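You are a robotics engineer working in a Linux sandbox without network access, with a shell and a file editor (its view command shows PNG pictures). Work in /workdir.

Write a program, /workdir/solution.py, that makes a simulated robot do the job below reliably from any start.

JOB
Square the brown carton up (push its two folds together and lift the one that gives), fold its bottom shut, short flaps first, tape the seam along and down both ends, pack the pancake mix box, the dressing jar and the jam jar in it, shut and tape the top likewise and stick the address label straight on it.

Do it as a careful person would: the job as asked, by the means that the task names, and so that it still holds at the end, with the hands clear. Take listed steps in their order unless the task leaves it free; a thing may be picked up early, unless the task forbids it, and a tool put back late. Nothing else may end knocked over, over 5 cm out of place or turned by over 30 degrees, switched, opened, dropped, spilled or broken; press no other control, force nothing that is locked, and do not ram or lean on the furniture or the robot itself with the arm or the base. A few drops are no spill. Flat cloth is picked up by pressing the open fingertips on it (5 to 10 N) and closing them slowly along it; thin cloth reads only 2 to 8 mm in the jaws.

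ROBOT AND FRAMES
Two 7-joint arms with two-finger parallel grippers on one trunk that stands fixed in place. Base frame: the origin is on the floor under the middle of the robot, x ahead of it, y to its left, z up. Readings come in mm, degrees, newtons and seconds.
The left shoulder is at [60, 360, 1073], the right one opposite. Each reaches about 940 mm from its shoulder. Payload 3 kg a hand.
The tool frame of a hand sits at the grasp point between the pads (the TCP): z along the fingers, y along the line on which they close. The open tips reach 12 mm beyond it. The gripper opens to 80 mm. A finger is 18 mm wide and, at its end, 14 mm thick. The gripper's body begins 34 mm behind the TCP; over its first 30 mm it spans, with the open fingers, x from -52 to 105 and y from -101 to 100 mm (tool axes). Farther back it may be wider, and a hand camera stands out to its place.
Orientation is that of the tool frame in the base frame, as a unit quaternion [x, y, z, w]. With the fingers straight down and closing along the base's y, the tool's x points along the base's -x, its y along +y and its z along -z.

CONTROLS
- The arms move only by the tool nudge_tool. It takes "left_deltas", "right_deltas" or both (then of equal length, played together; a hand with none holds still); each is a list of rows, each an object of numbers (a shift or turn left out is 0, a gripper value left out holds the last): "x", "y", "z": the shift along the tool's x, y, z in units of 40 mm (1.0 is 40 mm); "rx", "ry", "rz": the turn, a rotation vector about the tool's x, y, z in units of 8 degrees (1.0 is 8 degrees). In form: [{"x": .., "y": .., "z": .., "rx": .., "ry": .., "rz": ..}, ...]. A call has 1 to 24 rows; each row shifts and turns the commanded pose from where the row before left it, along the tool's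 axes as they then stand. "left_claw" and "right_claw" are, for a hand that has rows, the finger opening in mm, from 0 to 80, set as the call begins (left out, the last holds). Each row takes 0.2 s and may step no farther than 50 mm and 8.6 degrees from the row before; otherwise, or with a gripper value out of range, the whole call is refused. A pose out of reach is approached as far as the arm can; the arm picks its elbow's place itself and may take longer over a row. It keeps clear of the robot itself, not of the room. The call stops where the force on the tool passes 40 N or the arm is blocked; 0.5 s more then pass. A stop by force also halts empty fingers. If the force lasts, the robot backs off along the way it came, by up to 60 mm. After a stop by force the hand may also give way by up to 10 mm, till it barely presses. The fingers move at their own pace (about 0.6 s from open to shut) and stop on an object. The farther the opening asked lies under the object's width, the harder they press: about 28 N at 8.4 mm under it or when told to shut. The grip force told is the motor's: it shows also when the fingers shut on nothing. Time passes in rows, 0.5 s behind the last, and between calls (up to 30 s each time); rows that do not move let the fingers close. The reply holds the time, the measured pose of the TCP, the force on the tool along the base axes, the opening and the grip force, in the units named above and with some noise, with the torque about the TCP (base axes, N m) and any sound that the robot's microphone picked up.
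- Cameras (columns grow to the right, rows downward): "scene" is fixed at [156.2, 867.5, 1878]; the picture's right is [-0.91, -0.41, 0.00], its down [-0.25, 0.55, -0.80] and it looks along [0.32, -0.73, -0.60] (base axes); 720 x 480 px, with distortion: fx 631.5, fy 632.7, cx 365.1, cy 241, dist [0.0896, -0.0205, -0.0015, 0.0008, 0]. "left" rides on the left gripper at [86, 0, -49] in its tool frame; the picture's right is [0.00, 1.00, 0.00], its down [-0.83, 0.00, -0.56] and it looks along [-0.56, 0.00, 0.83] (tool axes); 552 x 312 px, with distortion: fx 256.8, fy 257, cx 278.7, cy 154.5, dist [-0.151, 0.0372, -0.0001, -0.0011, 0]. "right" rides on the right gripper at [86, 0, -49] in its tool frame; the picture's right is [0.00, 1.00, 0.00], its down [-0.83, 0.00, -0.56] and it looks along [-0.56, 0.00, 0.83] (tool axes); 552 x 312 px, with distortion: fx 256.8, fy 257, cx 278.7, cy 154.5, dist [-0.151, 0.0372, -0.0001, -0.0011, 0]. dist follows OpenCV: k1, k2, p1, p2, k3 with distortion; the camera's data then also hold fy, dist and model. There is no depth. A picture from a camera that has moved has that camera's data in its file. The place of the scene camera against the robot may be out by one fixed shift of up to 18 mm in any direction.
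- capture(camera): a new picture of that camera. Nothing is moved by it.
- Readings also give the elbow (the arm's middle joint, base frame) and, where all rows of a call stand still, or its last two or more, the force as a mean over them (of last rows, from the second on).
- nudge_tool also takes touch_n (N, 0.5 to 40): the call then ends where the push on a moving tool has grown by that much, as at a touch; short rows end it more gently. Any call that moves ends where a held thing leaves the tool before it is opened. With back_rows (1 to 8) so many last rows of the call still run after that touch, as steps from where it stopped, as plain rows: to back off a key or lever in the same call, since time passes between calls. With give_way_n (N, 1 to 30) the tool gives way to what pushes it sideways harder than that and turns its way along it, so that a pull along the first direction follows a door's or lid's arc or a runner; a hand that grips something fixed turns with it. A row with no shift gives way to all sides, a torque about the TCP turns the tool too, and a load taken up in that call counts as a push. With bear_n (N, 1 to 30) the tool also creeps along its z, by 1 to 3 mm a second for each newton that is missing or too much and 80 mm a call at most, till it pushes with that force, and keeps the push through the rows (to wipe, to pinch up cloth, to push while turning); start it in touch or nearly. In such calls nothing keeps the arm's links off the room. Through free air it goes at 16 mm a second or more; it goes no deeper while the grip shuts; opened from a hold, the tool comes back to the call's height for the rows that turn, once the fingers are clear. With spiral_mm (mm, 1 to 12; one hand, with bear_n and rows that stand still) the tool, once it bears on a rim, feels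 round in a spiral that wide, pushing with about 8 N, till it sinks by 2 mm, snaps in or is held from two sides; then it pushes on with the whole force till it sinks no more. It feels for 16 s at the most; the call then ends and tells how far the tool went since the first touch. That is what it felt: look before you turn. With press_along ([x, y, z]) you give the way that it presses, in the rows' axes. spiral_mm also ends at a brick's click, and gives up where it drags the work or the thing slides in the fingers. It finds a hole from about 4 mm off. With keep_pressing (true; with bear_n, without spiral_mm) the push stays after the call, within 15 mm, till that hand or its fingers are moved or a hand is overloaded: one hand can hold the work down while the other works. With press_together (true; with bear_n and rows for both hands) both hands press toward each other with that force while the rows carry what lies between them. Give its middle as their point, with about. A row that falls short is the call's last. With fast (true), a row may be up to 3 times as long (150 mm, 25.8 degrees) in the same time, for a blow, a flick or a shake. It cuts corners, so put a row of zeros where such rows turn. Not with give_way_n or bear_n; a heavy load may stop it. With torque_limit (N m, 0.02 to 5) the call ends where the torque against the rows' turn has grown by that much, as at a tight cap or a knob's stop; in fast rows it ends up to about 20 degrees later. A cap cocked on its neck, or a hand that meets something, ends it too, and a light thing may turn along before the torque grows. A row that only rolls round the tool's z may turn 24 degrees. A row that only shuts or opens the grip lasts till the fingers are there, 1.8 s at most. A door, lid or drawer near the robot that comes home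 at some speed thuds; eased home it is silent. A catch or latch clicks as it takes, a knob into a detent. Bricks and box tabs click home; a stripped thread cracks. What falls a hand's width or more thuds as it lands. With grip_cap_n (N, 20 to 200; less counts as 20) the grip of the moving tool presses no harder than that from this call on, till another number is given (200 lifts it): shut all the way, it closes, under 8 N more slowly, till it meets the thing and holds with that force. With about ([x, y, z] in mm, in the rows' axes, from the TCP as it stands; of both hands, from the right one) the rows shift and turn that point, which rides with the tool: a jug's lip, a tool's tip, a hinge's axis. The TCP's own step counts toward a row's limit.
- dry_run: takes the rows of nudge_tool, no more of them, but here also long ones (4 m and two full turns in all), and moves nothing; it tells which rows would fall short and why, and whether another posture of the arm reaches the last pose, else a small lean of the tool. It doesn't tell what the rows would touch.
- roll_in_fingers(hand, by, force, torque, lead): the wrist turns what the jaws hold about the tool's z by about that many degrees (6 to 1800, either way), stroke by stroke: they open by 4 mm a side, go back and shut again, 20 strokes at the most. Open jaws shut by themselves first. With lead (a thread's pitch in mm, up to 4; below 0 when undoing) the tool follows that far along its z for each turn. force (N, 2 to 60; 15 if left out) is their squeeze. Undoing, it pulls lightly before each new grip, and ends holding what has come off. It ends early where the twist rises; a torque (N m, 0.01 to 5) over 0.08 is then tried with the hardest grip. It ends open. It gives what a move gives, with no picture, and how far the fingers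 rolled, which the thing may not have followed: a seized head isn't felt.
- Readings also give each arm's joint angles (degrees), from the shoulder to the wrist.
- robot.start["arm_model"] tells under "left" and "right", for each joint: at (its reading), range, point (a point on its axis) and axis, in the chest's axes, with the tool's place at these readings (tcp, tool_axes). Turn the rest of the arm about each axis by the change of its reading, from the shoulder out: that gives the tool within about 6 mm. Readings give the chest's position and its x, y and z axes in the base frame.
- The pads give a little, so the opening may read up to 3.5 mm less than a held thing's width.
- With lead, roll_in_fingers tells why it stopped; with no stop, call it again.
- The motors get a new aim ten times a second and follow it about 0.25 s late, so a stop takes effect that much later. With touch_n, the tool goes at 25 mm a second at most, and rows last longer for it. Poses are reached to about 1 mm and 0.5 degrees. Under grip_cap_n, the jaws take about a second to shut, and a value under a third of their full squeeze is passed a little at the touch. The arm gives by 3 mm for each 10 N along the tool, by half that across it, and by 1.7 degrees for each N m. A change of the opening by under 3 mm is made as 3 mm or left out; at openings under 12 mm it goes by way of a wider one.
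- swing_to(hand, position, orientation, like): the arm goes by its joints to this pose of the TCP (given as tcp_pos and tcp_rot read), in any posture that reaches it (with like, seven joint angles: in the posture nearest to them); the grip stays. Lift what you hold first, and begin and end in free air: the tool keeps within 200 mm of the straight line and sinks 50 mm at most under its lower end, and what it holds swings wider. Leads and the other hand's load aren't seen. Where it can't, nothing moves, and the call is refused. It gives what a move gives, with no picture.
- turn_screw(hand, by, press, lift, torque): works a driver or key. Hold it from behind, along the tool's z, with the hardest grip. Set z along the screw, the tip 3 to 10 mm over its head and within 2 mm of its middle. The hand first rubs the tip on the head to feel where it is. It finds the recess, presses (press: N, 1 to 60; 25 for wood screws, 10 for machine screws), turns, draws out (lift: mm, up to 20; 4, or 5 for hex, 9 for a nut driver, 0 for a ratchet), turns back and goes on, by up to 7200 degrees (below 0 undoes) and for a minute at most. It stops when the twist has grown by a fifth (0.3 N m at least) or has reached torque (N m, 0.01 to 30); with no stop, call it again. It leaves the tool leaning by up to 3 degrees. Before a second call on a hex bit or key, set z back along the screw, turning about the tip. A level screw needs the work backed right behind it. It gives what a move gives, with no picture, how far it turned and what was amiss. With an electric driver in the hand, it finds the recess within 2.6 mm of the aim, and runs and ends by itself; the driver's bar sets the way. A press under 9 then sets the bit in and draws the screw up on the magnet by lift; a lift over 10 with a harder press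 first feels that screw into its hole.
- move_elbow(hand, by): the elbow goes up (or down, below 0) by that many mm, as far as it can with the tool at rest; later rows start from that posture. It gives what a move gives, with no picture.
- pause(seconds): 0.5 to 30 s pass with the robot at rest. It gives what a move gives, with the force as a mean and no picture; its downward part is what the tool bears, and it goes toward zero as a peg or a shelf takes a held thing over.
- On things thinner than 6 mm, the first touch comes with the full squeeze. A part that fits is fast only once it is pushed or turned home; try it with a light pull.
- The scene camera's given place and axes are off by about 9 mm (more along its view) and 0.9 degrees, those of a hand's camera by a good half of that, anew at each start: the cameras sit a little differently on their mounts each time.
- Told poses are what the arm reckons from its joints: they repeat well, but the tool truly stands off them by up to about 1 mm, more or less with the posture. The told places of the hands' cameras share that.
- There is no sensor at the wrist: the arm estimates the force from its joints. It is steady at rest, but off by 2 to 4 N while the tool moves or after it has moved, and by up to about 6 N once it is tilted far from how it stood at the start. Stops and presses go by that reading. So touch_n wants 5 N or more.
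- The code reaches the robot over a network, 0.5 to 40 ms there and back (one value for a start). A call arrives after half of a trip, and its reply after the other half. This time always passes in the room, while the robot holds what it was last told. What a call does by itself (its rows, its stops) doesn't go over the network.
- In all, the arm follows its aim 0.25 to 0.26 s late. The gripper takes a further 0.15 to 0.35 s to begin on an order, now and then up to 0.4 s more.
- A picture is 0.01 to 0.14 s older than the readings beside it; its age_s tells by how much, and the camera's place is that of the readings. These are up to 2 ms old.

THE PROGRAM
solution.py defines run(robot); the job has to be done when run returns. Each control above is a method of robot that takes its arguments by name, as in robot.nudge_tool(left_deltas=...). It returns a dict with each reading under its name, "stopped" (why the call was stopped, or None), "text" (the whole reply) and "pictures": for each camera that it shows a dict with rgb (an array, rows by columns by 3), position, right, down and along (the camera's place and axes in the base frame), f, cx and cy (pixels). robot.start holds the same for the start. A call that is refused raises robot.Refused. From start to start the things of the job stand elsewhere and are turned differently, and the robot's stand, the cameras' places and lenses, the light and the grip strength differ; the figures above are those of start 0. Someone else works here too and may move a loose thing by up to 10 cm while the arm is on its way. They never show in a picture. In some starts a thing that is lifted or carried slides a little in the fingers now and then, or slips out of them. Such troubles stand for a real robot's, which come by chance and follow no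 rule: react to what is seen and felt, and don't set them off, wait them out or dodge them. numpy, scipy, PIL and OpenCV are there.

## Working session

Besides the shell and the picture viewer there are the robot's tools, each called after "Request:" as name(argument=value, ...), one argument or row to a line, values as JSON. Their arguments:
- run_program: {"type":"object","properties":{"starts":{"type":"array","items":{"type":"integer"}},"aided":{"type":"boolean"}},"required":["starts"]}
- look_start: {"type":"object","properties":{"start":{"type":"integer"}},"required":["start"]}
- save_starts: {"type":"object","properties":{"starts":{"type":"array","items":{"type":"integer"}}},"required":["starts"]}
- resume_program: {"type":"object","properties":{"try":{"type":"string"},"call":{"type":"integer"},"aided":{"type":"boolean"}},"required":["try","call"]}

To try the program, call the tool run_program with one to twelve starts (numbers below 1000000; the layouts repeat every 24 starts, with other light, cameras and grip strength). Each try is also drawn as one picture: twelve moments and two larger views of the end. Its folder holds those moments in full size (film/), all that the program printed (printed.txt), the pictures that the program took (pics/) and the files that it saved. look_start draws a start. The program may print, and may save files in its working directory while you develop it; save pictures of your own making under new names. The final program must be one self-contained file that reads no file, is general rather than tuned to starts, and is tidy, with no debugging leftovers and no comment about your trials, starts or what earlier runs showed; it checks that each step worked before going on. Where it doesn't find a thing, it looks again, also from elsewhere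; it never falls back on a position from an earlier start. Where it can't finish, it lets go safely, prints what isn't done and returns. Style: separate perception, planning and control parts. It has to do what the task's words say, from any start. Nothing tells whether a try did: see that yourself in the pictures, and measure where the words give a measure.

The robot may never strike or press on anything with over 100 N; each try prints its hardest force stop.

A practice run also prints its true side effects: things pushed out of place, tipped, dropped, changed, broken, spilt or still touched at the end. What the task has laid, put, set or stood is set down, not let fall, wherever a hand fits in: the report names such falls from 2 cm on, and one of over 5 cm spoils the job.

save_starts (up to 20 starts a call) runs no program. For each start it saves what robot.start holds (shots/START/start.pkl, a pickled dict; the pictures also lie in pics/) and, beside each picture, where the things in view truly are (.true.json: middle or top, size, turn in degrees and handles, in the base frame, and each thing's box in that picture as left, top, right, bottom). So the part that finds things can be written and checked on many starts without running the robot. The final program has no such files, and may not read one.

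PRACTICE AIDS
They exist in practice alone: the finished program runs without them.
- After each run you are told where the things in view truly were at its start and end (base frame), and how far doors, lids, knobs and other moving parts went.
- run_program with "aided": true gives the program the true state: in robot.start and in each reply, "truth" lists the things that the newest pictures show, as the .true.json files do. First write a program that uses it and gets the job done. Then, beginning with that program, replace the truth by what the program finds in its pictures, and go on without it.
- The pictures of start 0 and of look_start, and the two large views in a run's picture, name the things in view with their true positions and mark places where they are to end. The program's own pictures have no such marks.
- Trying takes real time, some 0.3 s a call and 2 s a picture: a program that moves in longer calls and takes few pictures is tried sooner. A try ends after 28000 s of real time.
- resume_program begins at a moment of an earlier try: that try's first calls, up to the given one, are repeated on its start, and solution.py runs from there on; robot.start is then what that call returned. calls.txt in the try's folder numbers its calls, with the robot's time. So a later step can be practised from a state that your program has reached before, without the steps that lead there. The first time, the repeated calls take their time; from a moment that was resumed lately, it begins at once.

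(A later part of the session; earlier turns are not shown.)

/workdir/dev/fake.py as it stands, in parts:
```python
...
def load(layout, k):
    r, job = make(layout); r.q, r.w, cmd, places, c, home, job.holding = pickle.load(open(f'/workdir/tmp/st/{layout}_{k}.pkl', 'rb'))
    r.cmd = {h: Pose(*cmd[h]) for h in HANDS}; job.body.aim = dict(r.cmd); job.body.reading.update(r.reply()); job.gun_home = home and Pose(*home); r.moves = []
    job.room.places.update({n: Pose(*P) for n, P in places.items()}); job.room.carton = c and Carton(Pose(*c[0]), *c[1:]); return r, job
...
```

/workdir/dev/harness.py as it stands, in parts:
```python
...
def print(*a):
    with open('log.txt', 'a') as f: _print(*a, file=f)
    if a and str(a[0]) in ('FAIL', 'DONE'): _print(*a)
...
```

```bash
cd /workdir; cat dev/fake.py; cat dev/see.py; cat tmp/fk.sh tmp/vw.py tmp/state.py
```

```text
"""kinematic stand-in: python3 dev/fake.py layout [steps]"""
import sys, glob, pickle, json, time, traceback
exec(compile(''.join(open(f).read() for f in sorted(glob.glob('/workdir/src/*.py'))), '/workdir/tmp/all.py', 'exec'))
open('/workdir/tmp/all.py', 'w').write(''.join(open(f).read() for f in sorted(glob.glob('/workdir/src/*.py'))))
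np.set_printoptions(precision=0, suppress=True, linewidth=200)
class Fake:
    class Refused(Exception): pass
    def __init__(s, layout):
        s.start = d = pickle.load(open(f'/workdir/shots/{layout}/start.pkl', 'rb'))
        chest = Pose(d['chest position'], np.array(d['chest axes'], float).T)
        s.arms = {h: Arm(d['arm_model'][h], chest) for h in HANDS}
        s.q = {h: np.array([d[h + '_joint angles']], float) for h in HANDS}; s.w = {h: 80. for h in HANDS}
        s.cmd = {h: s.pose(h) for h in HANDS}; s.t = 0; s.calls = 0; s.reset(); s.start.update(s.reply())
    def reset(s): s.margin = {h: (99, 0) for h in HANDS}; s.gap = 999; s.room = {h: (999, '') for h in HANDS}; s.swings = 0
    def pose(s, h): p, R, *_ = s.arms[h].chain(s.q[h]); return Pose(p[0], R[0])
    def reply(s):
        r = dict(stopped=None, text='heard: snap rip rip rip rip', clock=s.t); s.calls += 1
        for h in HANDS:
            P = s.pose(h); v = to_rotvec(P.R); a = np.linalg.norm(v) + 1e-12
            r.update({h + '_tcp_pos': P.p, h + '_tcp_rot': [*(v / a * math.sin(a / 2)), math.cos(a / 2)], h + '_contact_force': [0, 0, 0], h + '_width': s.w[h], h + '_joint angles': s.q[h][0]})
        return r
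    def watch(s):
        B = {h: s.arms[h].balls(s.q[h], s.job.mover.loads[h]) for h in HANDS}
        (a, ra), (b, rb) = B['left'], B['right']
        D = np.linalg.norm(a[0][:, None] - b[0][None], axis=2) - ra[:, None] - rb[None]
        if D.min() < s.gap: s.gap = D.min(); s.where = [f.lineno for f in traceback.extract_stack() if f.filename.endswith('all.py')][:2], [int(i) for i in np.unravel_index(D.argmin(), D.shape)]
        for h in HANDS:
            m = np.minimum(s.q[h] - s.arms[h].limits[:, 0], s.arms[h].limits[:, 1] - s.q[h])[0]; s.margin[h] = min(s.margin[h], (round(m.min()), int(m.argmin()) + 1))
            n = 6 + len(HAND_BALLS)
            for name, P in s.job.room.places.items():
                s.room[h] = min(s.room[h], (round(float(clearance(B[h][0][0][:n], [x.placed(P) for x in SHAPES[name]], B[h][1][:n]))), name[:5]))
    def nudge_tool(s, **k):
        hs = [h for h in HANDS if h + '_deltas' in k]
        for h in hs: s.w[h] = k.get(h + '_claw', s.w[h])
        for i in range(len(k[hs[0] + '_deltas'])):
            for h in hs:
                r = k[h + '_deltas'][i]; g = lambda n: r.get(n, 0)
                s.cmd[h] = s.cmd[h] @ Pose(vec(g('x'), g('y'), g('z')) * 40, from_rotvec(np.radians(vec(g('rx'), g('ry'), g('rz')) * 8)))
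                for _ in range(3): s.q[h] = np.clip(s.arms[h].nearer(s.q[h], s.cmd[h])[0], s.arms[h].limits[:, 0] - [0, 0, 0, 6, 0, 0, 0], s.arms[h].limits[:, 1])
            s.t += 0.2
            if i % 2 == 0 or i == len(k[hs[0] + '_deltas']) - 1: s.watch()
        s.t += 0.6; return s.reply()
    def swing_to(s, hand, position, orientation, like):
        *ax, w = orientation; n = np.linalg.norm(ax) + 1e-12
        s.cmd[hand] = Pose(position, from_rotvec(np.array(ax) / n * 2 * math.atan2(n, w))); s.q[hand] = np.array([like]); s.t += 4; s.swings += 1; return s.reply()
    def dry_run(s, **k): return dict(text='')
    def pause(s, seconds): s.t += seconds; return s.reply()
    def capture(s, camera): return dict(s.reply(), pictures={camera: {}})
def truth(layout):
    T = {}
    for f in glob.glob(f'/workdir/shots/{layout}/pics/*true.json') + glob.glob(f'/workdir/runs/005_start{layout}/truth.json') + glob.glob(f'/workdir/dev/truth{layout}.json'):
        d = json.load(open(f))
        for t in d if isinstance(d, list) else d['things']: T[t['name']] = t
    return T
class FakeEyes:
    def __init__(s, room, layout): s.room, s.layout = room, layout
    def survey(s, views):
        T = truth(s.layout); P = s.room.places
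        P.update({TABLE: Pose((792, -331, 740)), LEAFLET: Pose((971, -120, 740)), GUN: Pose.upright((917, -606, 740), 90)})
        L = T['address label']; P[FEEDER] = Pose.upright(vec(*L['centre'][:2], 740) + heading(L['yaw'] + 90) * 26, L['yaw'] + 90)
        for n, k in [(GUN, 'red tape gun'), (LEAFLET, LEAFLET)] + [(g, g) for g in GOODS]:
            if k in T: P[n] = Pose.upright((*T[k]['centre'][:2], 740), 0 if 'jar' in n else T[k]['yaw'] + 90 * (n == LEAFLET))
        t = T['brown carton inside']; s.room.carton = Carton.lying(Pose.upright(vec(*t['top'][:2], 740) + heading(t['yaw'] + 90) * 45, t['yaw'] + 90), 2)
        return True
    def calibrate(s, views): s.n = len(views)
    def locate(s, name, view): return True
    def inspect(s, views, *a): return True
    def gun_sinking(s, p): return 0
    def seek_label(s, p): return s.room.carton.lid()
def expect(condition, complaint):
    if not condition and any(w in complaint for w in ('reach', 'no way')): raise Trouble(complaint)
def lab(*a): pass
snap = st = chk = lab
def note(k, t): k == 'trouble' and print('  trouble', t)
def why(job, hand, path, handled=(), extra=NO_LOAD, q=None):
    arm = job.mover.arms[hand]; q = arm.postures(path[0]) if q is None else q
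    if not len(q): print('   no posture at', path[0].p); return
    trail, margin = arm.follow(q, path)
    for i in np.argsort(-margin)[:3]:
        tr = trail[:, i]; m = np.minimum(tr - arm.limits[:, 0], arm.limits[:, 1] - tr); k, j = np.unravel_index(m.argmin(), m.shape)
        mid, rad = arm.balls(tr, extra); out = []
        things = {n: [x.placed(P) for x in SHAPES[n]] for n, P in job.room.places.items()}; things[CARTON] = job.room.carton.solids()
        for n, S in things.items():
            if n in handled: continue
            d = np.min([(x.distance(mid) - rad)[:, :len(rad) - len(extra) * x.support] for x in S if not x.support or len(S) == 1] or [np.full((1, 1), 999)], axis=0) if n != TABLE else (S[0].distance(mid) - rad)[:, :len(rad) - len(extra)]
            a, b = np.unravel_index(d.argmin(), d.shape)
            if d.min() < 15: out.append('%s %.0f step %d ball %d' % (n, d.min(), a, b))
        print('   q', q[i], 'arm %.0f' % arm.room(tr[:, None], [], extra, job.mover.other_arm(hand))[0], 'margin %.0f j%d at %d/%d' % (margin[i], j + 1, k, len(tr)), out)
_reach = Mover.reach
def reach(self, hand, path, handled=(), claw=None, step=45, beside=None, later=()):
    try: return _reach(self, hand, path, handled, claw, step, beside, later)
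    except Trouble:
        job = self.body.robot.job; ex = np.vstack([self.loads[hand], finger_balls(self.body.opening(hand))])
        if len(path) > 1 or '-v' in sys.argv:
            print('  no way', hand, self.body.aim[hand].p, '->', path[0].p, 'other gap', len(self.arms[hand].postures(path[0])) and self.arms[hand].room(self.arms[hand].postures(path[0])[None], [], ex, self.other_arm(hand)).max(initial=-999)); why(job, hand, list(path), handled, ex); why(job, hand, list(path)[:1] * 2, (), ex)
            if '-v' in sys.argv:
                R = Routes(self.arms[hand], self.body.joints(hand), self.body.aim[hand], self.room.solids(), ex, self.other_arm(hand)); print('  from', R.q)
                for hgt in (1040,):
                    lifted, hover = (pose.at_height(max(hgt, pose.p[2])) for pose in (R.start, path[0]))
                    for cr in R.direct(lifted, hover): why(job, hand, [R.start] + cr + list(path), (), ex, R.q)
        raise
Mover.reach = reach
def make(layout):
    robot = Fake(layout); job = robot.job = Job(robot); job.eyes = FakeEyes(job.room, layout); return robot, job
STEPS = 'survey square_up stand_up close return_gun turn_over open_out pack gather close return_gun label'.split()
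_carry = Job.carry
def carry(job, name, plan):
    _carry(job, name, plan); job.body.robot.moves.append(name[0] + ('' if job.room.places[name].p[2] < 742 else '*'))
Job.carry = carry
_take = Job.take
def take(job, hand, name, grasp, width, claw):
    _take(job, hand, name, grasp, width, claw); job.body.robot.w[hand] = width
Job.take = take
def save(job, layout, k):
    r = job.body.robot; pk = lambda P: (P.p, P.R); c = job.room.carton
    pickle.dump((r.q, r.w, {h: pk(r.cmd[h]) for h in HANDS}, {n: pk(P) for n, P in job.room.places.items()}, c and (pk(c.pose), c.upper, c.lower, c.skew), job.gun_home and pk(job.gun_home), job.holding), open(f'/workdir/tmp/st/{layout}_{k}.pkl', 'wb'))
def load(layout, k):
    r, job = make(layout); r.q, r.w, cmd, places, c, home, job.holding = pickle.load(open(f'/workdir/tmp/st/{layout}_{k}.pkl', 'rb'))
    r.cmd = {h: Pose(*cmd[h]) for h in HANDS}; job.body.aim = dict(r.cmd); job.body.reading.update(r.reply()); job.gun_home = home and Pose(*home); r.moves = []
    job.room.places.update({n: Pose(*P) for n, P in places.items()}); job.room.carton = c and Carton(Pose(*c[0]), *c[1:]); return r, job
def from_look(run, n, q=None, key='after'):
    d = pickle.load(open(glob.glob(f'/workdir/runs/{run}/look{n:03d}.pkl')[0], 'rb')); r, job = make(int(run.split('start')[1]) % 24); s = d[key]; c = s['carton']; r.moves = []
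    job.room.places.update({n: Pose(*P) for n, P in s['places'].items()}); job.room.carton = Carton(Pose(*c['pose']), c['upper'], c['lower'], c['skew'])
    job.gun_home = d['home'] and Pose(*d['home']); job.holding = d['holding']
    if 'q' in d: r.q, r.w = dict(d['q']), dict(d['w'])
    else:
        for h, P in (('left', PARKS['left']), ('right', Pose(*d['tool']))):
            Q = r.arms[h].postures(P); r.q[h] = Q[[np.abs(Q[:, [2, 4]]).sum(axis=1).argmin()]]
    r.q.update({h: np.array([v], float) for h, v in (q or {}).items()}); sync(r, job); return r, job
def sync(r, job): r.cmd = {h: r.pose(h) for h in HANDS}; job.body.aim = dict(r.cmd); job.body.reading.update(r.reply())
if __name__ == '__main__':
    quiet = '-q' in sys.argv
    for arg in [a for a in sys.argv[1:] if a[0] != '-']:
        layout, first, last = ([int(a) for a in arg.split(':')] + [0, 99])[:3] if ':' not in arg else ([int(a) for a in arg.split(':')] * 1 + [int(arg.split(':')[1])])[:3]
        robot, job = load(layout, first) if first else make(layout)
        for k, name in list(enumerate(STEPS))[first:last + 1]:
            save(job, layout, k); layout_ = layout
            robot.reset(); t = time.time(); robot.moves = getattr(robot, 'moves', [])
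            try: getattr(job, name)()
            except Trouble as e:
                print('%d:%d' % (layout, k), name, 'TROUBLE', e, [(f.name, f.lineno) for f in traceback.extract_tb(e.__traceback__)[1:]]); break
            bad = min(m[0] for m in robot.margin.values()) < 10 or robot.gap < -2 or min(r[0] for r in robot.room.values()) < -1
            if bad or not quiet: print('%d:%d' % (layout, k), '%-9s t%4.0f n%3d cpu%3.0f swings %d gap %3.0f' % (name, robot.t, robot.calls, time.time() - t, robot.swings, robot.gap), *robot.margin.values(), *robot.room.values(), robot.where if robot.gap < 5 else '')
        print(layout, 'end', round(robot.t), robot.calls, *robot.moves)
"""offline perception tests on saved looks"""
import sys, glob, pickle, time
exec(compile(''.join(open(f).read() for f in sorted(glob.glob('/workdir/src/*.py'))), '/workdir/tmp/all.py', 'exec'))
open('/workdir/tmp/all.py', 'w').write(''.join(open(f).read() for f in sorted(glob.glob('/workdir/src/*.py'))))
np.set_printoptions(precision=1, suppress=True, linewidth=200)
def look(f):
    d = pickle.load(open(f, 'rb'))
    for v in d['views']:
        v['rgb'] = cv2.imdecode(v['png'], 1); v.setdefault('hand', 'right')
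        if 'hiding' not in v:
            T = Pose(*d['tool']); b = finger_balls(d['opening']); v['hiding'] = np.column_stack([T.outer(b[:, :3]), b[:, 3]])
    return d
def state(s):
    r = Room(); r.places.update({n: Pose(*P) for n, P in s['places'].items()}); c = s['carton']
    r.carton = c and Carton(Pose(*c['pose']), c['upper'], c['lower'], c['skew'])
    if c and not s.get('centred') and not r.carton.stands(): r.carton = Carton.lying(r.carton.changed(skew=90).floor(), c['skew'])
    return r
class Spy(Eyes):
    log = []; ims = []
    def report(s, name, thing, views, shown, agreeing):
        s.log.append('%s %d/%d' % (name[:4], agreeing.sum(), np.sum(shown))); s.last = name, thing, views, shown, agreeing
    def draw(s, Z=2, only=None):
        name, thing, views, shown, agreeing = s.last; out = []
        o = thing if isinstance(thing, Outline) else s.outline(name, thing)
        for k, v in enumerate(views):
            im = cv2.resize(np.clip(v.rgb * 135 * (0.6 + 0.4 * v.clear[..., None]), 0, 255).astype(np.uint8)[:, :, ::-1], None, fx=Z, fy=Z, interpolation=cv2.INTER_CUBIC)
            for p, a in zip(v.project(o.points[shown[k]]), agreeing[k][shown[k]]):
                cv2.circle(im, tuple(np.round(((p + .5) * Z - .5) * 16).astype(int)), 16, (0, 255, 0) if a else (255, 0, 0), -1, cv2.LINE_AA, 4)
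            out.append(im)
        return out
def mont(ims, cols, f='/workdir/tmp/m.png'):
    ims = ims + [ims[0] * 0] * (-len(ims) % cols); cv2.imwrite(f, np.vstack([np.hstack(ims[i:i + cols]) for i in range(0, len(ims), cols)]))
def err(a, b, name=''):
    if isinstance(a, Carton):
        e = a.pose.p[:2] - b.pose.p[:2]; y = math.degrees(to_rotvec(a.pose.R @ b.pose.R.T)[2])
        return '(%.1f %.1f %.1f)' % (*e, y) + (' flaps %s skew %.1f' % (np.array(a.upper) - b.upper, a.skew) if a.skew > 10 else '')
    return '(%.1f %.1f %.1f)' % (*(a.p - b.p)[:2], 0 if 'jar' in name else wrap(a.yaw - b.yaw, 180 if name == PANCAKE else 360))
def true_state(d):
    r = state(d['after']); T = d['truth']
    for n in (*GOODS, GUN, FEEDER, LEAFLET):
        t = T.get({GUN: 'red tape gun'}.get(n, n))
        if t: r.places[n] = Pose.upright((*t['centre'][:2], 740), t['yaw'] + 90 * (n in (FEEDER, LEAFLET)))
    r.places[TABLE] = Pose((792, -331, 740)); return r
def calibrated(run, verbose=True):
    d = next(d for d in map(look, sorted(glob.glob(run + '/look*.pkl'))[:3]) if d['kind'] == 'calibrate'); true = true_state(d); e = Spy(Room()); e.log = []
    t = time.time(); ok = e.survey(d['views'][:3]); t1 = time.time()
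    show = lambda: print('  ', *['%s%s' % (n[:4], err(P, true.places[n], n)) for n, P in e.room.places.items()], e.room.carton and err(e.room.carton, true.carton))
    if verbose: print(run[-11:], ok, *e.log); show()
    if ok: e.calibrate(d['views'])
    if verbose: show(); m = e.mounts['right']; print('   mount', m.p, np.round(np.degrees(to_rotvec(m.R)), 2).tolist(), e.log[-1], 'cpu %.1f %.1f' % (t1 - t, time.time() - t1))
    return e
def replay(e,files,ims=None,kinds=('locate','inspect')):
    for f in files:
        d=look(f)
        if d['kind'] not in kinds: continue
        e.room=state(d['prior']); tr=state(d['after']); t=time.time(); e.log=[]
        for r in (e.room,tr): r.places[TABLE]=Pose((792,-331,740))
        if d['kind']=='locate':
            ok=e.locate(d['name'],d['views'][0]); out=err(e.room.places[d['name']],tr.places[d['name']],d['name'])
        else: ok=e.inspect(d['views']); out=err(e.room.carton,tr.carton)
        print(f[14:17],f[-7:-4],d['views'][0]['hand'][0],'' if ok else 'MISS',*e.log,out,'%.1fs'%(time.time()-t))
        if ims is not None and d['kind']=='inspect': ims+=e.draw(1.5)
#!/bin/bash
cd /workdir; export OMP_NUM_THREADS=1
L=(${@:-0 1 2 3 5 7 8 9 10 11 12 14 15 16 17 18 19 20 21 22 23}); n=${#L[@]}; h=$((n/2))
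python3 dev/fake.py -q ${L[@]:0:$h} > tmp/f1.txt 2>&1 & python3 dev/fake.py -q ${L[@]:$h} > tmp/f2.txt 2>&1; wait
cat tmp/f1.txt tmp/f2.txt | cut -c1-220
"""vw.py cols scale file[:i] ... -> tmp/m.png"""
import pickle,glob,cv2,sys,numpy as np
cols,scale=int(sys.argv[1]),float(sys.argv[2]); ims=[]
for a in sys.argv[3:]:
    f,*i=a.split(':')
    vs=pickle.load(open(f,'rb'))['views']
    ims+=[cv2.resize(cv2.imdecode(v['png'],1)[:,:,::-1],None,fx=scale,fy=scale,interpolation=cv2.INTER_AREA) for v in ([vs[int(i[0])]] if i else vs)]
ims+=[ims[0]*0]*(-len(ims)%cols)
cv2.imwrite('/workdir/tmp/m.png',np.vstack([np.hstack(ims[i:i+cols]) for i in range(0,len(ims),cols)]))
"""state.py lookfile -> python literal for dev_job(robot, resume=...)"""
import pickle,sys,numpy as np
D=pickle.load(open(sys.argv[1],'rb')); d=D['after']; r=lambda P:P and (np.round(P[0],2).tolist(),np.round(P[1],6).tolist())
c=d['carton']; after=dict(places={n:r(P) for n,P in d['places'].items()},carton=dict(pose=r(c['pose']),upper=[float(a) for a in c['upper']],lower=list(c['lower']),skew=float(c['skew'])))
print(repr(dict(after=after,mount=r(D['mount']),home=r(D['home']),holding=D['holding'])).replace('[[','np.array([[').replace(']])',']]))'))
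```

```bash
cd /workdir; for s in 0 1 2 3 5 7 9 10 15 18 20; do echo "--- $s"; grep -E "mount|tape [0-9]+/|stopped.*40 N|^==.*(close|return)" runs/078_start$s/log.txt | sed -E 's/.*mount.*(leaf.*) panc.*/\1/' | cut -c1-110 | awk '{ if ($0 ~ /==/) print "  " $3; else print }' | head -32; done 2>&1 | cut -c1-120 | head -230
```

```text
--- 0
  survey 3 True  leaf 81/96 labe 84/84 tape 172/172 panc 72/75 dres 32/32 jam  29/29 cart 760/880
leaf [ 957.9 -173.8] -0 labe [ 698.9 -597.9] -17 tape [ 887.6 -613.9] 82
  close
   13 t249 r   tape 85/86 [ 887.1 -615. ] 82 err(0.1 -1.0 -0.2)  
   14 t256 r   tape 84/86 [ 887.8 -614.7] 82 err(0.8 -0.7 -0.2)  
   15 t272 r   tape 64/103 [ 887.7 -614.1] 82 err(0.7 -0.1 -0.2)  
   16 t302 r   tape 62/86 [ 819.  -423.7] 92 err(0.0 -0.7 -0.3) BY 9 
   21 t453 r   tape 61/86 [ 818.4 -423.8] 92   
   22 t458 r   tape 60/86 [ 818.8 -423.8] 92   
   23 t467 r   tape 61/75 [ 818.6 -424.4] 91 err(-0.4 -1.4 -0.6)  
  return_gun
   29 t605 r   tape 62/86 [ 819.  -424.4] 91 err(-0.0 -0.4 0.2)  
   30 t610 r   tape 60/86 [ 818.9 -424.2] 91 err(-0.1 -0.2 0.3)  
   31 t622 r   tape 44/83 [ 819.7 -425.5] 90 err(0.7 -1.5 -0.8)  
   32 t650 r   tape 86/86 [ 912.1 -603.7] 110 err(1.1 -0.7 -0.3) BY 27 
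   33 t656 r   tape 86/86 [ 912.  -602.6] 110 err(1.0 0.4 -0.3)  
   34 t667 r   tape 59/93 [ 911.6 -603.1] 109 err(0.6 -0.1 -0.8)  
   35 t685 r   tape 84/86 [ 890.1 -611.4] 90 err(-1.9 -0.4 0.1)  
  close
   60 t1033 r   tape 82/86 [ 893.8 -611.5] 90 err(1.8 -0.5 0.1)  
--- 1
  survey 3 True  leaf 90/104 labe 82/84 tape 175/191 panc 70/76 dres 30/30 jam  34/35 cart 568/723
leaf [948.5 -92.3] -3 labe [ 682.7 -607.9] 14 tape [ 894.6 -524.9] 65
  close
   10 t228 r   tape 85/86 [ 895.5 -525.4] 65 err(1.5 0.6 -0.2)  
   11 t234 r   tape 84/86 [ 895.3 -525.6] 65 err(1.3 0.4 -0.2)  
   12 t242 r   tape 73/80 [ 895.4 -524.5] 65 err(1.4 1.5 -0.2)  
   13 t261 r   tape 72/86 [ 833.8 -495.4] 54 err(1.8 0.6 0.2)  
   18 t412 r   tape 69/86 [ 833.9 -495.4] 54 err(1.9 0.6 0.1)  
   19 t418 r   tape 71/86 [ 833.8 -495.4] 54 err(1.8 0.6 0.1)  
   20 t426 r   tape 64/81 [ 833.4 -496.2] 54 err(1.4 -0.2 -0.1)  
   24 t559 r   tape 70/86 [ 836.5 -496. ] 54 err(1.5 1.0 -0.4)  
   26 t582 r   tape 73/86 [ 836.6 -495.9] 54 err(1.6 1.1 -0.3)  
   27 t587 r   tape 72/86 [ 836.3 -496.1] 54 err(1.3 0.9 -0.3)  
   28 t597 r   tape 61/75 [ 837.  -496.1] 54 err(2.0 0.9 -0.1)  
  return_gun
   34 t745 r   tape 72/86 [ 837.4 -497.6] 54 err(1.4 0.4 -0.2)  
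   35 t750 r   tape 70/86 [ 836.8 -497.7] 54 err(0.8 0.3 -0.2)  
   36 t756 r   tape 78/80 [ 837.  -497.4] 54 err(1.0 0.6 -0.3)  
   37 t772 r   tape 83/86 [ 886.8 -525.3] 58 err(1.8 0.7 0.0) BY 9 
  close
   62 t1149 r   tape 84/86 [ 886.9 -525.4] 58 err(1.9 0.6 -0.0)  
   63 t1154 r   tape 85/86 [ 886.1 -525.6] 58 err(1.1 0.4 0.0)  
   64 t1164 r   tape 61/78 [ 886.3 -523.9] 58 err(1.3 2.1 0.1)  
   65 t1181 r   tape 73/86 [ 837.5 -469. ] 57 err(1.5 1.0 -0.0)  
   69 t1348 r   tape 70/86 [ 838.3 -470. ] 57 err(2.3 0.0 -0.0)  
   73 t1418 r   tape 71/86 [ 838.1 -469.4] 57 err(2.1 0.6 -0.0)  
   74 t1422 r   tape 68/86 [ 838.  -469.3] 57 err(2.0 0.7 -0.0)  
   75 t1429 r   tape 63/76 [ 838.  -469.9] 57 err(2.0 0.1 0.2)  
   81 t1571 r   tape 70/86 [ 843.7 -472.2] 57 err(1.7 -0.2 -0.3)  
   86 t1662 r   tape 70/86 [ 843.8 -471.6] 57 err(1.8 0.4 -0.3)  
   87 t1665 r   tape 72/86 [ 843.5 -471.6] 57 err(1.5 0.4 -0.3)  
   88 t1674 r   tape 61/75 [ 842.8 -472.4] 56 err(0.8 -0.4 -0.5)  
--- 2
  survey 3 True  leaf 92/104 labe 49/84 tape 143/196 panc 72/72 dres 32/32 jam  32/32 cart 628/765
leaf [963.2 -97.4] -2 labe [ 712.  -600.9] 8 tape [ 944.6 -517.6] 93
  close
   12 t258 r   tape 86/86 [ 944.7 -518. ] 93 err(-1.3 -0.0 0.1)  
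   13 t267 r   tape 86/86 [ 944.5 -518. ] 93 err(-1.5 -0.0 0.1)  
   14 t281 r   tape 52/101 [ 946.  -517.8] 93 err(0.0 0.2 -0.2)  
   15 t308 r   tape 56/86 [ 808.9 -445.2] 92 err(-1.1 -0.2 0.1)  
   20 t454 r   tape 54/86 [ 808.9 -445.2] 92   
   21 t459 r   tape 54/86 [ 808.8 -445.2] 92   
   22 t467 r   tape 73/77 [ 809.2 -445.8] 92 err(-0.8 -0.8 0.3)  
  return_gun
   28 t602 r   tape 56/86 [ 808.9 -444.5] 92 err(-1.1 0.5 -0.4)  
   29 t607 r   tape 56/86 [ 808.9 -444.6] 92 err(-1.1 0.4 -0.4)  
   30 t621 r   tape 52/101 [ 809.8 -444.9] 91 err(-0.2 0.1 -0.6)  
   31 t656 r   tape 86/86 [ 938.9 -519.8] 88 err(-1.1 -0.8 0.0)  
  close
   58 t1043 r   tape 86/86 [ 938.9 -519.6] 88 err(-1.1 -0.6 0.0)  
   59 t1051 r   tape 86/86 [ 938.8 -519.6] 88 err(-1.2 -0.6 0.1)  
   60 t1066 r   tape 50/101 [ 940.1 -519.2] 88 err(0.1 -0.2 -0.1)  
   61 t1096 r   tape 54/86 [ 803.7 -447.9] 87 err(-1.3 0.1 -0.1)  
   66 t1251 r   tape 54/86 [ 804.  -447.5] 87 err(-1.0 0.5 -0.2)  
   67 t1256 r   tape 53/86 [ 803.9 -447.6] 87 err(-1.1 0.4 -0.2)  
   68 t1265 r   tape 73/78 [ 803.9 -448.7] 87 err(-1.1 -0.7 -0.0)  
  return_gun
   74 t1405 r   tape 57/86 [ 806.9 -449.3] 87 err(-1.1 0.7 -0.3)  
   75 t1409 r   tape 57/86 [ 806.9 -449.4] 87 err(-1.1 0.6 -0.3)  
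   76 t1422 r   tape 54/101 [ 807.8 -449.2] 87 err(-0.2 0.8 -0.4)  
   77 t1453 r   tape 86/86 [ 933.2 -524.9] 84 err(-0.8 -0.9 -0.0) BY 15 
--- 3
  survey 3 True  leaf 80/104 labe 77/84 tape 171/175 panc 62/72 dres 24/31 jam  30/30 cart 572/762
leaf [962.  -92.5] 2 labe [ 739.5 -581.1] -7 tape [ 925.9 -597.3] 96
  close
   11 t238 r   tape 86/86 [ 926.1 -598. ] 95 err(-1.9 -1.0 0.1)  
   12 t246 r   tape 86/86 [ 926.  -597.8] 95 err(-2.0 -0.8 0.0)  
   13 t264 r   tape 57/103 [ 927.2 -598.5] 95 err(-0.8 -1.5 0.2)  
   14 t291 r   tape 58/86 [ 831.  -440.7] 98 err(-1.0 -0.7 0.3)  
   20 t457 r   tape 57/86 [ 830.8 -441.2] 98   
   21 t462 r   tape 55/86 [ 830.9 -440.8] 98   
   22 t471 r   tape 63/74 [ 831.3 -441. ] 98 err(-0.7 -1.0 0.4)  
   23 t499 r   tape 58/86 [ 831.4 -440.7] 98 err(-0.6 -0.7 0.2)  
   27 t553 r   tape 57/86 [ 830.4 -440.8] 98   
   28 t557 r   tape 58/86 [ 831.  -440.9] 98   
   29 t570 r   tape 62/70 [ 830.9 -441.9] 98 err(-1.1 -1.9 0.4)  
--- 5
  survey 3 True  leaf 94/96 labe 84/84 tape 154/164 panc 72/72 dres 30/33 jam  29/29 cart 610/751
leaf [ 948.  -183.8] -4 labe [ 673.1 -573.1] -4 tape [ 951.2 -591.3] 88
  close
   11 t238 r   tape 86/86 [ 951.5 -592. ] 88 err(0.5 -1.0 -0.9)  
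   12 t245 r   tape 86/86 [ 951.4 -591.9] 88 err(0.4 -0.9 -0.9)  
   13 t270 r   tape 85/86 [ 951.9 -592.2] 88 err(0.9 -1.2 -0.8)  
   14 t278 r   tape 85/86 [ 951.5 -591.5] 88 err(0.5 -0.5 -0.8)  
   15 t304 r   tape 86/86 [ 951.7 -591.8] 88 err(0.7 -0.8 -0.9)  
   16 t311 r   tape 86/86 [ 951.5 -591.9] 88 err(0.5 -0.9 -0.9)  
--- 7
  survey 3 True  leaf 86/101 labe 84/84 tape 171/172 panc 66/72 dres 31/33 jam  30/30 cart 656/786
leaf [ 972.9 -119. ] 0 labe [ 714.2 -613.6] -0 tape [ 918.3 -605.3] 90
  close
   14 t262 r   tape 86/86 [ 918.6 -605.6] 90 err(1.6 0.4 -0.2)  
   15 t271 r   tape 86/86 [ 918.6 -605.7] 90 err(1.6 0.3 -0.2)  
   16 t286 r   tape 63/103 [ 919.9 -605.4] 90 err(2.9 0.6 -0.4)  
   17 t313 r   tape 57/86 [ 822.6 -464.9] 88 err(1.6 1.1 -0.4)  
   22 t465 r   tape 57/86 [ 823.3 -464.6] 88   
   23 t470 r   tape 55/86 [ 823.2 -464.8] 88   
   24 t479 r   tape 65/74 [ 823.2 -466. ] 88 err(2.2 -0.0 -0.2)  
  return_gun
   30 t620 r   tape 58/86 [ 825.4 -465.7] 88 err(1.4 0.3 0.2)  
   31 t624 r   tape 58/86 [ 825.5 -465.7] 88 err(1.5 0.3 0.1)  
   32 t634 r   tape 42/80 [ 826.3 -466.5] 88 err(2.3 -0.5 -0.3)  
   33 t662 r   tape 86/86 [ 918.1 -605.4] 89 err(2.1 0.6 -0.2)  
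  close
   58 t1042 r   tape 86/86 [ 917.8 -605.7] 89 err(1.8 0.3 -0.2)  
   59 t1049 r   tape 86/86 [ 917.9 -605.6] 89 err(1.9 0.4 -0.2)  
   60 t1064 r   tape 61/102 [ 919.2 -605.2] 88 err(3.2 0.8 -0.6)  
   61 t1090 r   tape 62/86 [ 829.6 -476.8] 86 err(1.6 1.2 -0.6) BY 12 
   65 t1206 r   tape 58/86 [ 829.5 -476.7] 86 err(1.5 1.3 -0.6)  
   68 t1258 r   tape 54/86 [ 829.4 -476.9] 86 err(1.4 1.1 -0.6)  
--- 9
  survey 3 True  leaf 88/101 labe 84/84 tape 164/172 panc 47/85 dres 27/28 jam  30/30 cart 664/787
leaf [ 971.1 -121.1] -0 labe [ 712.5 -615.6] 0 tape [ 915.8 -607.4] 90
  close
   10 t233 r   tape 86/86 [ 916.2 -608.3] 90 err(-0.8 -2.3 -0.3)  
   11 t241 r   tape 86/86 [ 916.3 -608.1] 90 err(-0.7 -2.1 -0.3)  
   12 t256 r   tape 61/102 [ 918.6 -608. ] 90 err(1.6 -2.0 -0.2)  
   13 t285 r   tape 58/86 [ 821.3 -470.3] 82 err(0.3 -1.3 -0.4)  
   19 t457 r   tape 58/86 [ 821.3 -470.2] 82   
   20 t462 r   tape 59/86 [ 821.3 -470.1] 82   
   21 t470 r   tape 61/76 [ 821.8 -471.1] 82 err(0.8 -2.1 -0.3)  
--- 10
  survey 3 True  leaf 93/104 labe 43/82 tape 166/178 panc 72/72 dres 26/30 jam  30/30 cart 682/814
leaf [ 961.7 -100.2] 3 labe [ 685.8 -634.3] 21 tape [ 929.3 -554.7] 89
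  close
    9 t207 r   tape 86/86 [ 929.6 -555.6] 89 err(0.6 -0.6 -0.7)  
   10 t213 r   tape 86/86 [ 929.8 -555.8] 89 err(0.8 -0.8 -0.7)  
   11 t225 r   tape 48/86 [ 926.2 -556.8] 89 err(-2.8 -1.8 -0.5)  
   12 t247 r   tape 86/86 [ 874.  -476.2] 102 err(1.0 -1.2 -0.3) BY 56 
   13 t253 r   tape 65/86 [ 874.9 -475.2] 102 err(1.9 -0.2 -0.2)  
   14 t260 r   tape 81/86 [ 875.2 -475.6] 102 err(2.2 -0.6 -0.4)  
   15 t278 r   tape 77/86 [ 859.3 -452.2] 118 err(0.3 -0.2 -0.9) BY 50 
   16 t283 r   tape 63/86 [ 860.2 -452.2] 118 err(1.2 -0.2 -0.8)  
   17 t290 r   tape 57/86 [ 858.6 -452.4] 118 err(-0.4 -0.4 -0.8)  
    stopped stopped in row 7 (right hand): the force on the tool passed its limit at 40 N (the reading
  TROUBLE stopped in row 7 (right hand): the force on the tool passed its limit at 40 N (the readings are from
   18 t311 r   tape 62/86 [ 849.4 -453.3] 119 err(1.4 -1.3 -0.8) BY 9 
   19 t316 r   tape 59/86 [ 848.7 -452.7] 119 err(0.7 -0.7 -0.8)  
   20 t324 r   tape 60/86 [ 847.7 -452.9] 119 err(-0.3 -0.9 -0.8)  
   21 t340 r   tape 51/86 [ 802.5 -459. ] 125 err(0.5 -1.0 -0.1) BY 8 
   27 t508 r   tape 46/86 [ 802.1 -459.3] 124   
   28 t513 r   tape 47/86 [ 802.4 -459.1] 125   
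   29 t526 r   tape 65/78 [ 803.6 -460.1] 125 err(1.6 -2.1 -0.0)  
  return_gun
   35 t669 r   tape 51/86 [ 806.1 -456.5] 125 err(1.1 0.5 -0.2)  
   36 t674 r   tape 49/86 [ 805.6 -457.2] 125 err(0.6 -0.2 -0.2)  
   37 t681 r   tape 79/86 [ 805.5 -456.5] 124 err(0.5 0.5 -0.5)  
   38 t706 r   tape 86/86 [ 933.9 -541.3] 100 err(1.9 -0.3 -0.2) BY 17 
  close
   67 t1137 r   tape 86/86 [ 932.9 -542.3] 100 err(0.9 -1.3 -0.3)  
   68 t1144 r   tape 85/86 [ 932.3 -542.1] 100 err(0.3 -1.1 -0.3)  
   69 t1153 r   tape 51/86 [ 929.4 -542.9] 100 err(-2.6 -1.9 -0.1)  
   70 t1174 r   tape 86/86 [ 872.  -483.3] 113 err(1.0 -0.3 -0.3) BY 64 
   71 t1180 r   tape 67/86 [ 871.9 -483.1] 113 err(0.9 -0.1 -0.3)  
--- 15
  survey 3 True  leaf 64/97 labe 75/84 tape 142/172 panc 57/72 dres 23/30 jam  22/30 cart 539/783
leaf [ 933.1 -159.3] -4 labe [ 718.9 -651.2] -16 tape [ 914.  -557.9] 75
  close
    8 t199 r   tape 86/86 [ 913.9 -558.4] 75 err(0.9 -3.4 -0.2)  
    9 t209 r   tape 85/86 [ 913.9 -558.4] 75 err(0.9 -3.4 -0.2)  
   10 t236 r   tape 56/103 [ 915.  -557.9] 75 err(2.0 -2.9 -0.3)  
   11 t266 r   tape 57/85 [ 782.2 -476.4] 94 err(1.2 -2.4 -0.6) BY 12 
   12 t271 r   tape 52/85 [ 782.2 -476.4] 94 err(1.2 -2.4 -0.6)  
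   13 t278 r   tape 82/86 [ 782.5 -475.8] 94 err(1.5 -1.8 -0.7)  
   14 t292 r   tape 56/86 [ 783.6 -475.9] 96 err(0.6 -1.9 -0.3)  
   19 t442 r   tape 55/86 [ 783.5 -475.9] 96 err(0.5 -1.9 -0.3)  
   20 t448 r   tape 52/86 [ 783.5 -476. ] 96 err(0.5 -2.0 -0.4)  
   21 t458 r   tape 71/72 [ 784.3 -476.6] 96 err(1.3 -2.6 -0.2)  
  return_gun
   27 t601 r   tape 54/86 [ 785.1 -476.7] 95 err(1.1 -1.7 -0.6)  
   28 t606 r   tape 55/86 [ 785.4 -476.6] 95 err(1.4 -1.6 -0.6)  
   29 t612 r   tape 86/86 [ 786.  -475.9] 96 err(2.0 -0.9 -0.4)  
   30 t636 r   tape 86/86 [ 943.5 -528.2] 121 err(1.5 -2.2 -0.2) BY 41 
   31 t643 r   tape 86/86 [ 943.2 -528.3] 121 err(1.2 -2.3 -0.3)  
   32 t650 r   tape 86/86 [ 943.6 -527.3] 121 err(1.6 -1.3 -0.0)  
   33 t667 r   tape 86/86 [ 938.3 -545.1] 100 err(1.3 -2.1 -0.6) BY 27 
   34 t674 r   tape 86/86 [ 937.7 -545.3] 100 err(0.7 -2.3 -0.6)  
   35 t682 r   tape 84/86 [ 938.7 -544.3] 101 err(1.7 -1.3 -0.4)  
   36 t699 r   tape 86/86 [ 929.6 -550.5] 91 err(0.6 -2.5 0.1) BY 16 
   37 t707 r   tape 86/86 [ 929.8 -550.4] 91 err(0.8 -2.4 0.1)  
   38 t714 r   tape 86/86 [ 930.  -549.4] 91 err(1.0 -1.4 0.4)  
   39 t730 r   tape 86/86 [ 927.5 -552.8] 88 err(0.5 -2.8 -0.5) BY 14 
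   40 t737 r   tape 86/86 [ 927.6 -552.5] 88 err(0.6 -2.5 -0.5)  
   41 t743 r   tape 83/86 [ 928.7 -551.8] 88 err(1.7 -1.8 -0.1)  
   42 t767 r   tape 85/86 [ 925.9 -553.8] 85 err(0.9 -2.8 -0.1) BY 12 
  close
   73 t1160 r   tape 85/86 [ 925.8 -554. ] 85 err(0.8 -3.0 -0.1)  
--- 18
  survey 3 True  leaf 78/101 labe 49/84 tape 138/167 panc 39/72 dres 22/30 jam  21/30 cart 505/770
leaf [ 935.7 -146.4] 8 labe [ 661.6 -578.1] -7 tape [ 947.4 -605.7] 84
  close
   13 t265 r   tape 86/86 [ 948.5 -606.3] 84 err(-1.5 0.7 -0.0)  
   14 t272 r   tape 86/86 [ 948.2 -606.4] 84 err(-1.8 0.6 -0.0)  
   15 t287 r   tape 76/86 [ 948.8 -606.7] 84 err(-1.2 0.3 -0.1)  
--- 20
  survey 3 True  leaf 66/103 labe 53/84 tape 120/159 panc 45/72 dres 25/31 jam  23/29 cart 534/791
leaf [970.3 -89.1] -0 labe [ 752.7 -598.3] -29 tape [ 937.1 -563.5] 81
  close
    9 t209 r   tape 86/86 [ 937.5 -564. ] 81 err(-0.5 1.0 -0.1)  
   10 t218 r   tape 85/86 [ 937.2 -564. ] 81 err(-0.8 1.0 -0.2)  
   11 t235 r   tape 52/101 [ 938.6 -563.6] 81 err(0.6 1.4 0.3)  
   12 t267 r   tape 59/86 [ 819.5 -420.6] 92 err(-1.5 0.4 -0.0)  
   17 t418 r   tape 58/86 [ 820.8 -419.6] 92   
   18 t423 r   tape 56/86 [ 820.7 -419.4] 92   
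   19 t434 r   tape 62/77 [ 820.7 -420.2] 92 err(-0.3 0.8 0.0)  
  return_gun
   25 t574 r   tape 57/86 [ 820.3 -419.5] 92 err(0.3 1.5 -0.4)  
   26 t579 r   tape 57/86 [ 819.7 -420.1] 92 err(-0.3 0.9 -0.4)  
   27 t593 r   tape 56/101 [ 821. -421.] 91 err(1.0 -0.0 -0.8)  
```

```bash
cd /workdir; python3 tmp/vw.py 2 1.6 runs/078_start10/look011.pkl runs/078_start10/look014.pkl runs/078_start10/look017.pkl runs/078_start7/look016.pkl runs/078_start7/look024.pkl runs/078_start7/look014.pkl; python3 - <<'E'
import pickle
d=pickle.load(open('/workdir/runs/078_start7/look014.pkl','rb'))
print(d['truth']['red tape gun'])
print([k for k in d['truth']])
E
```

```text
{'name': 'red tape gun', 'centre': [917.0, -606.0, 769.0], 'size': [307.0, 125.0, 58.0], 'yaw': 90.0, 'tilt': 0, 'foot_top_z': [740.0, 798.0], 'handles': [[934.0, -700.0, 769.0]]}
['brown carton', 'pancake mix box', 'brown carton inside', 'dressing jar', 'jam jar', 'address label', 'label feeder', 'brown carton front bottom flap', 'red tape gun', 'brown carton right bottom flap', 'brown carton right wall', 'brown carton front top flap', 'brown carton left bottom flap', 'brown carton left wall', 'brown carton back bottom flap']
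```

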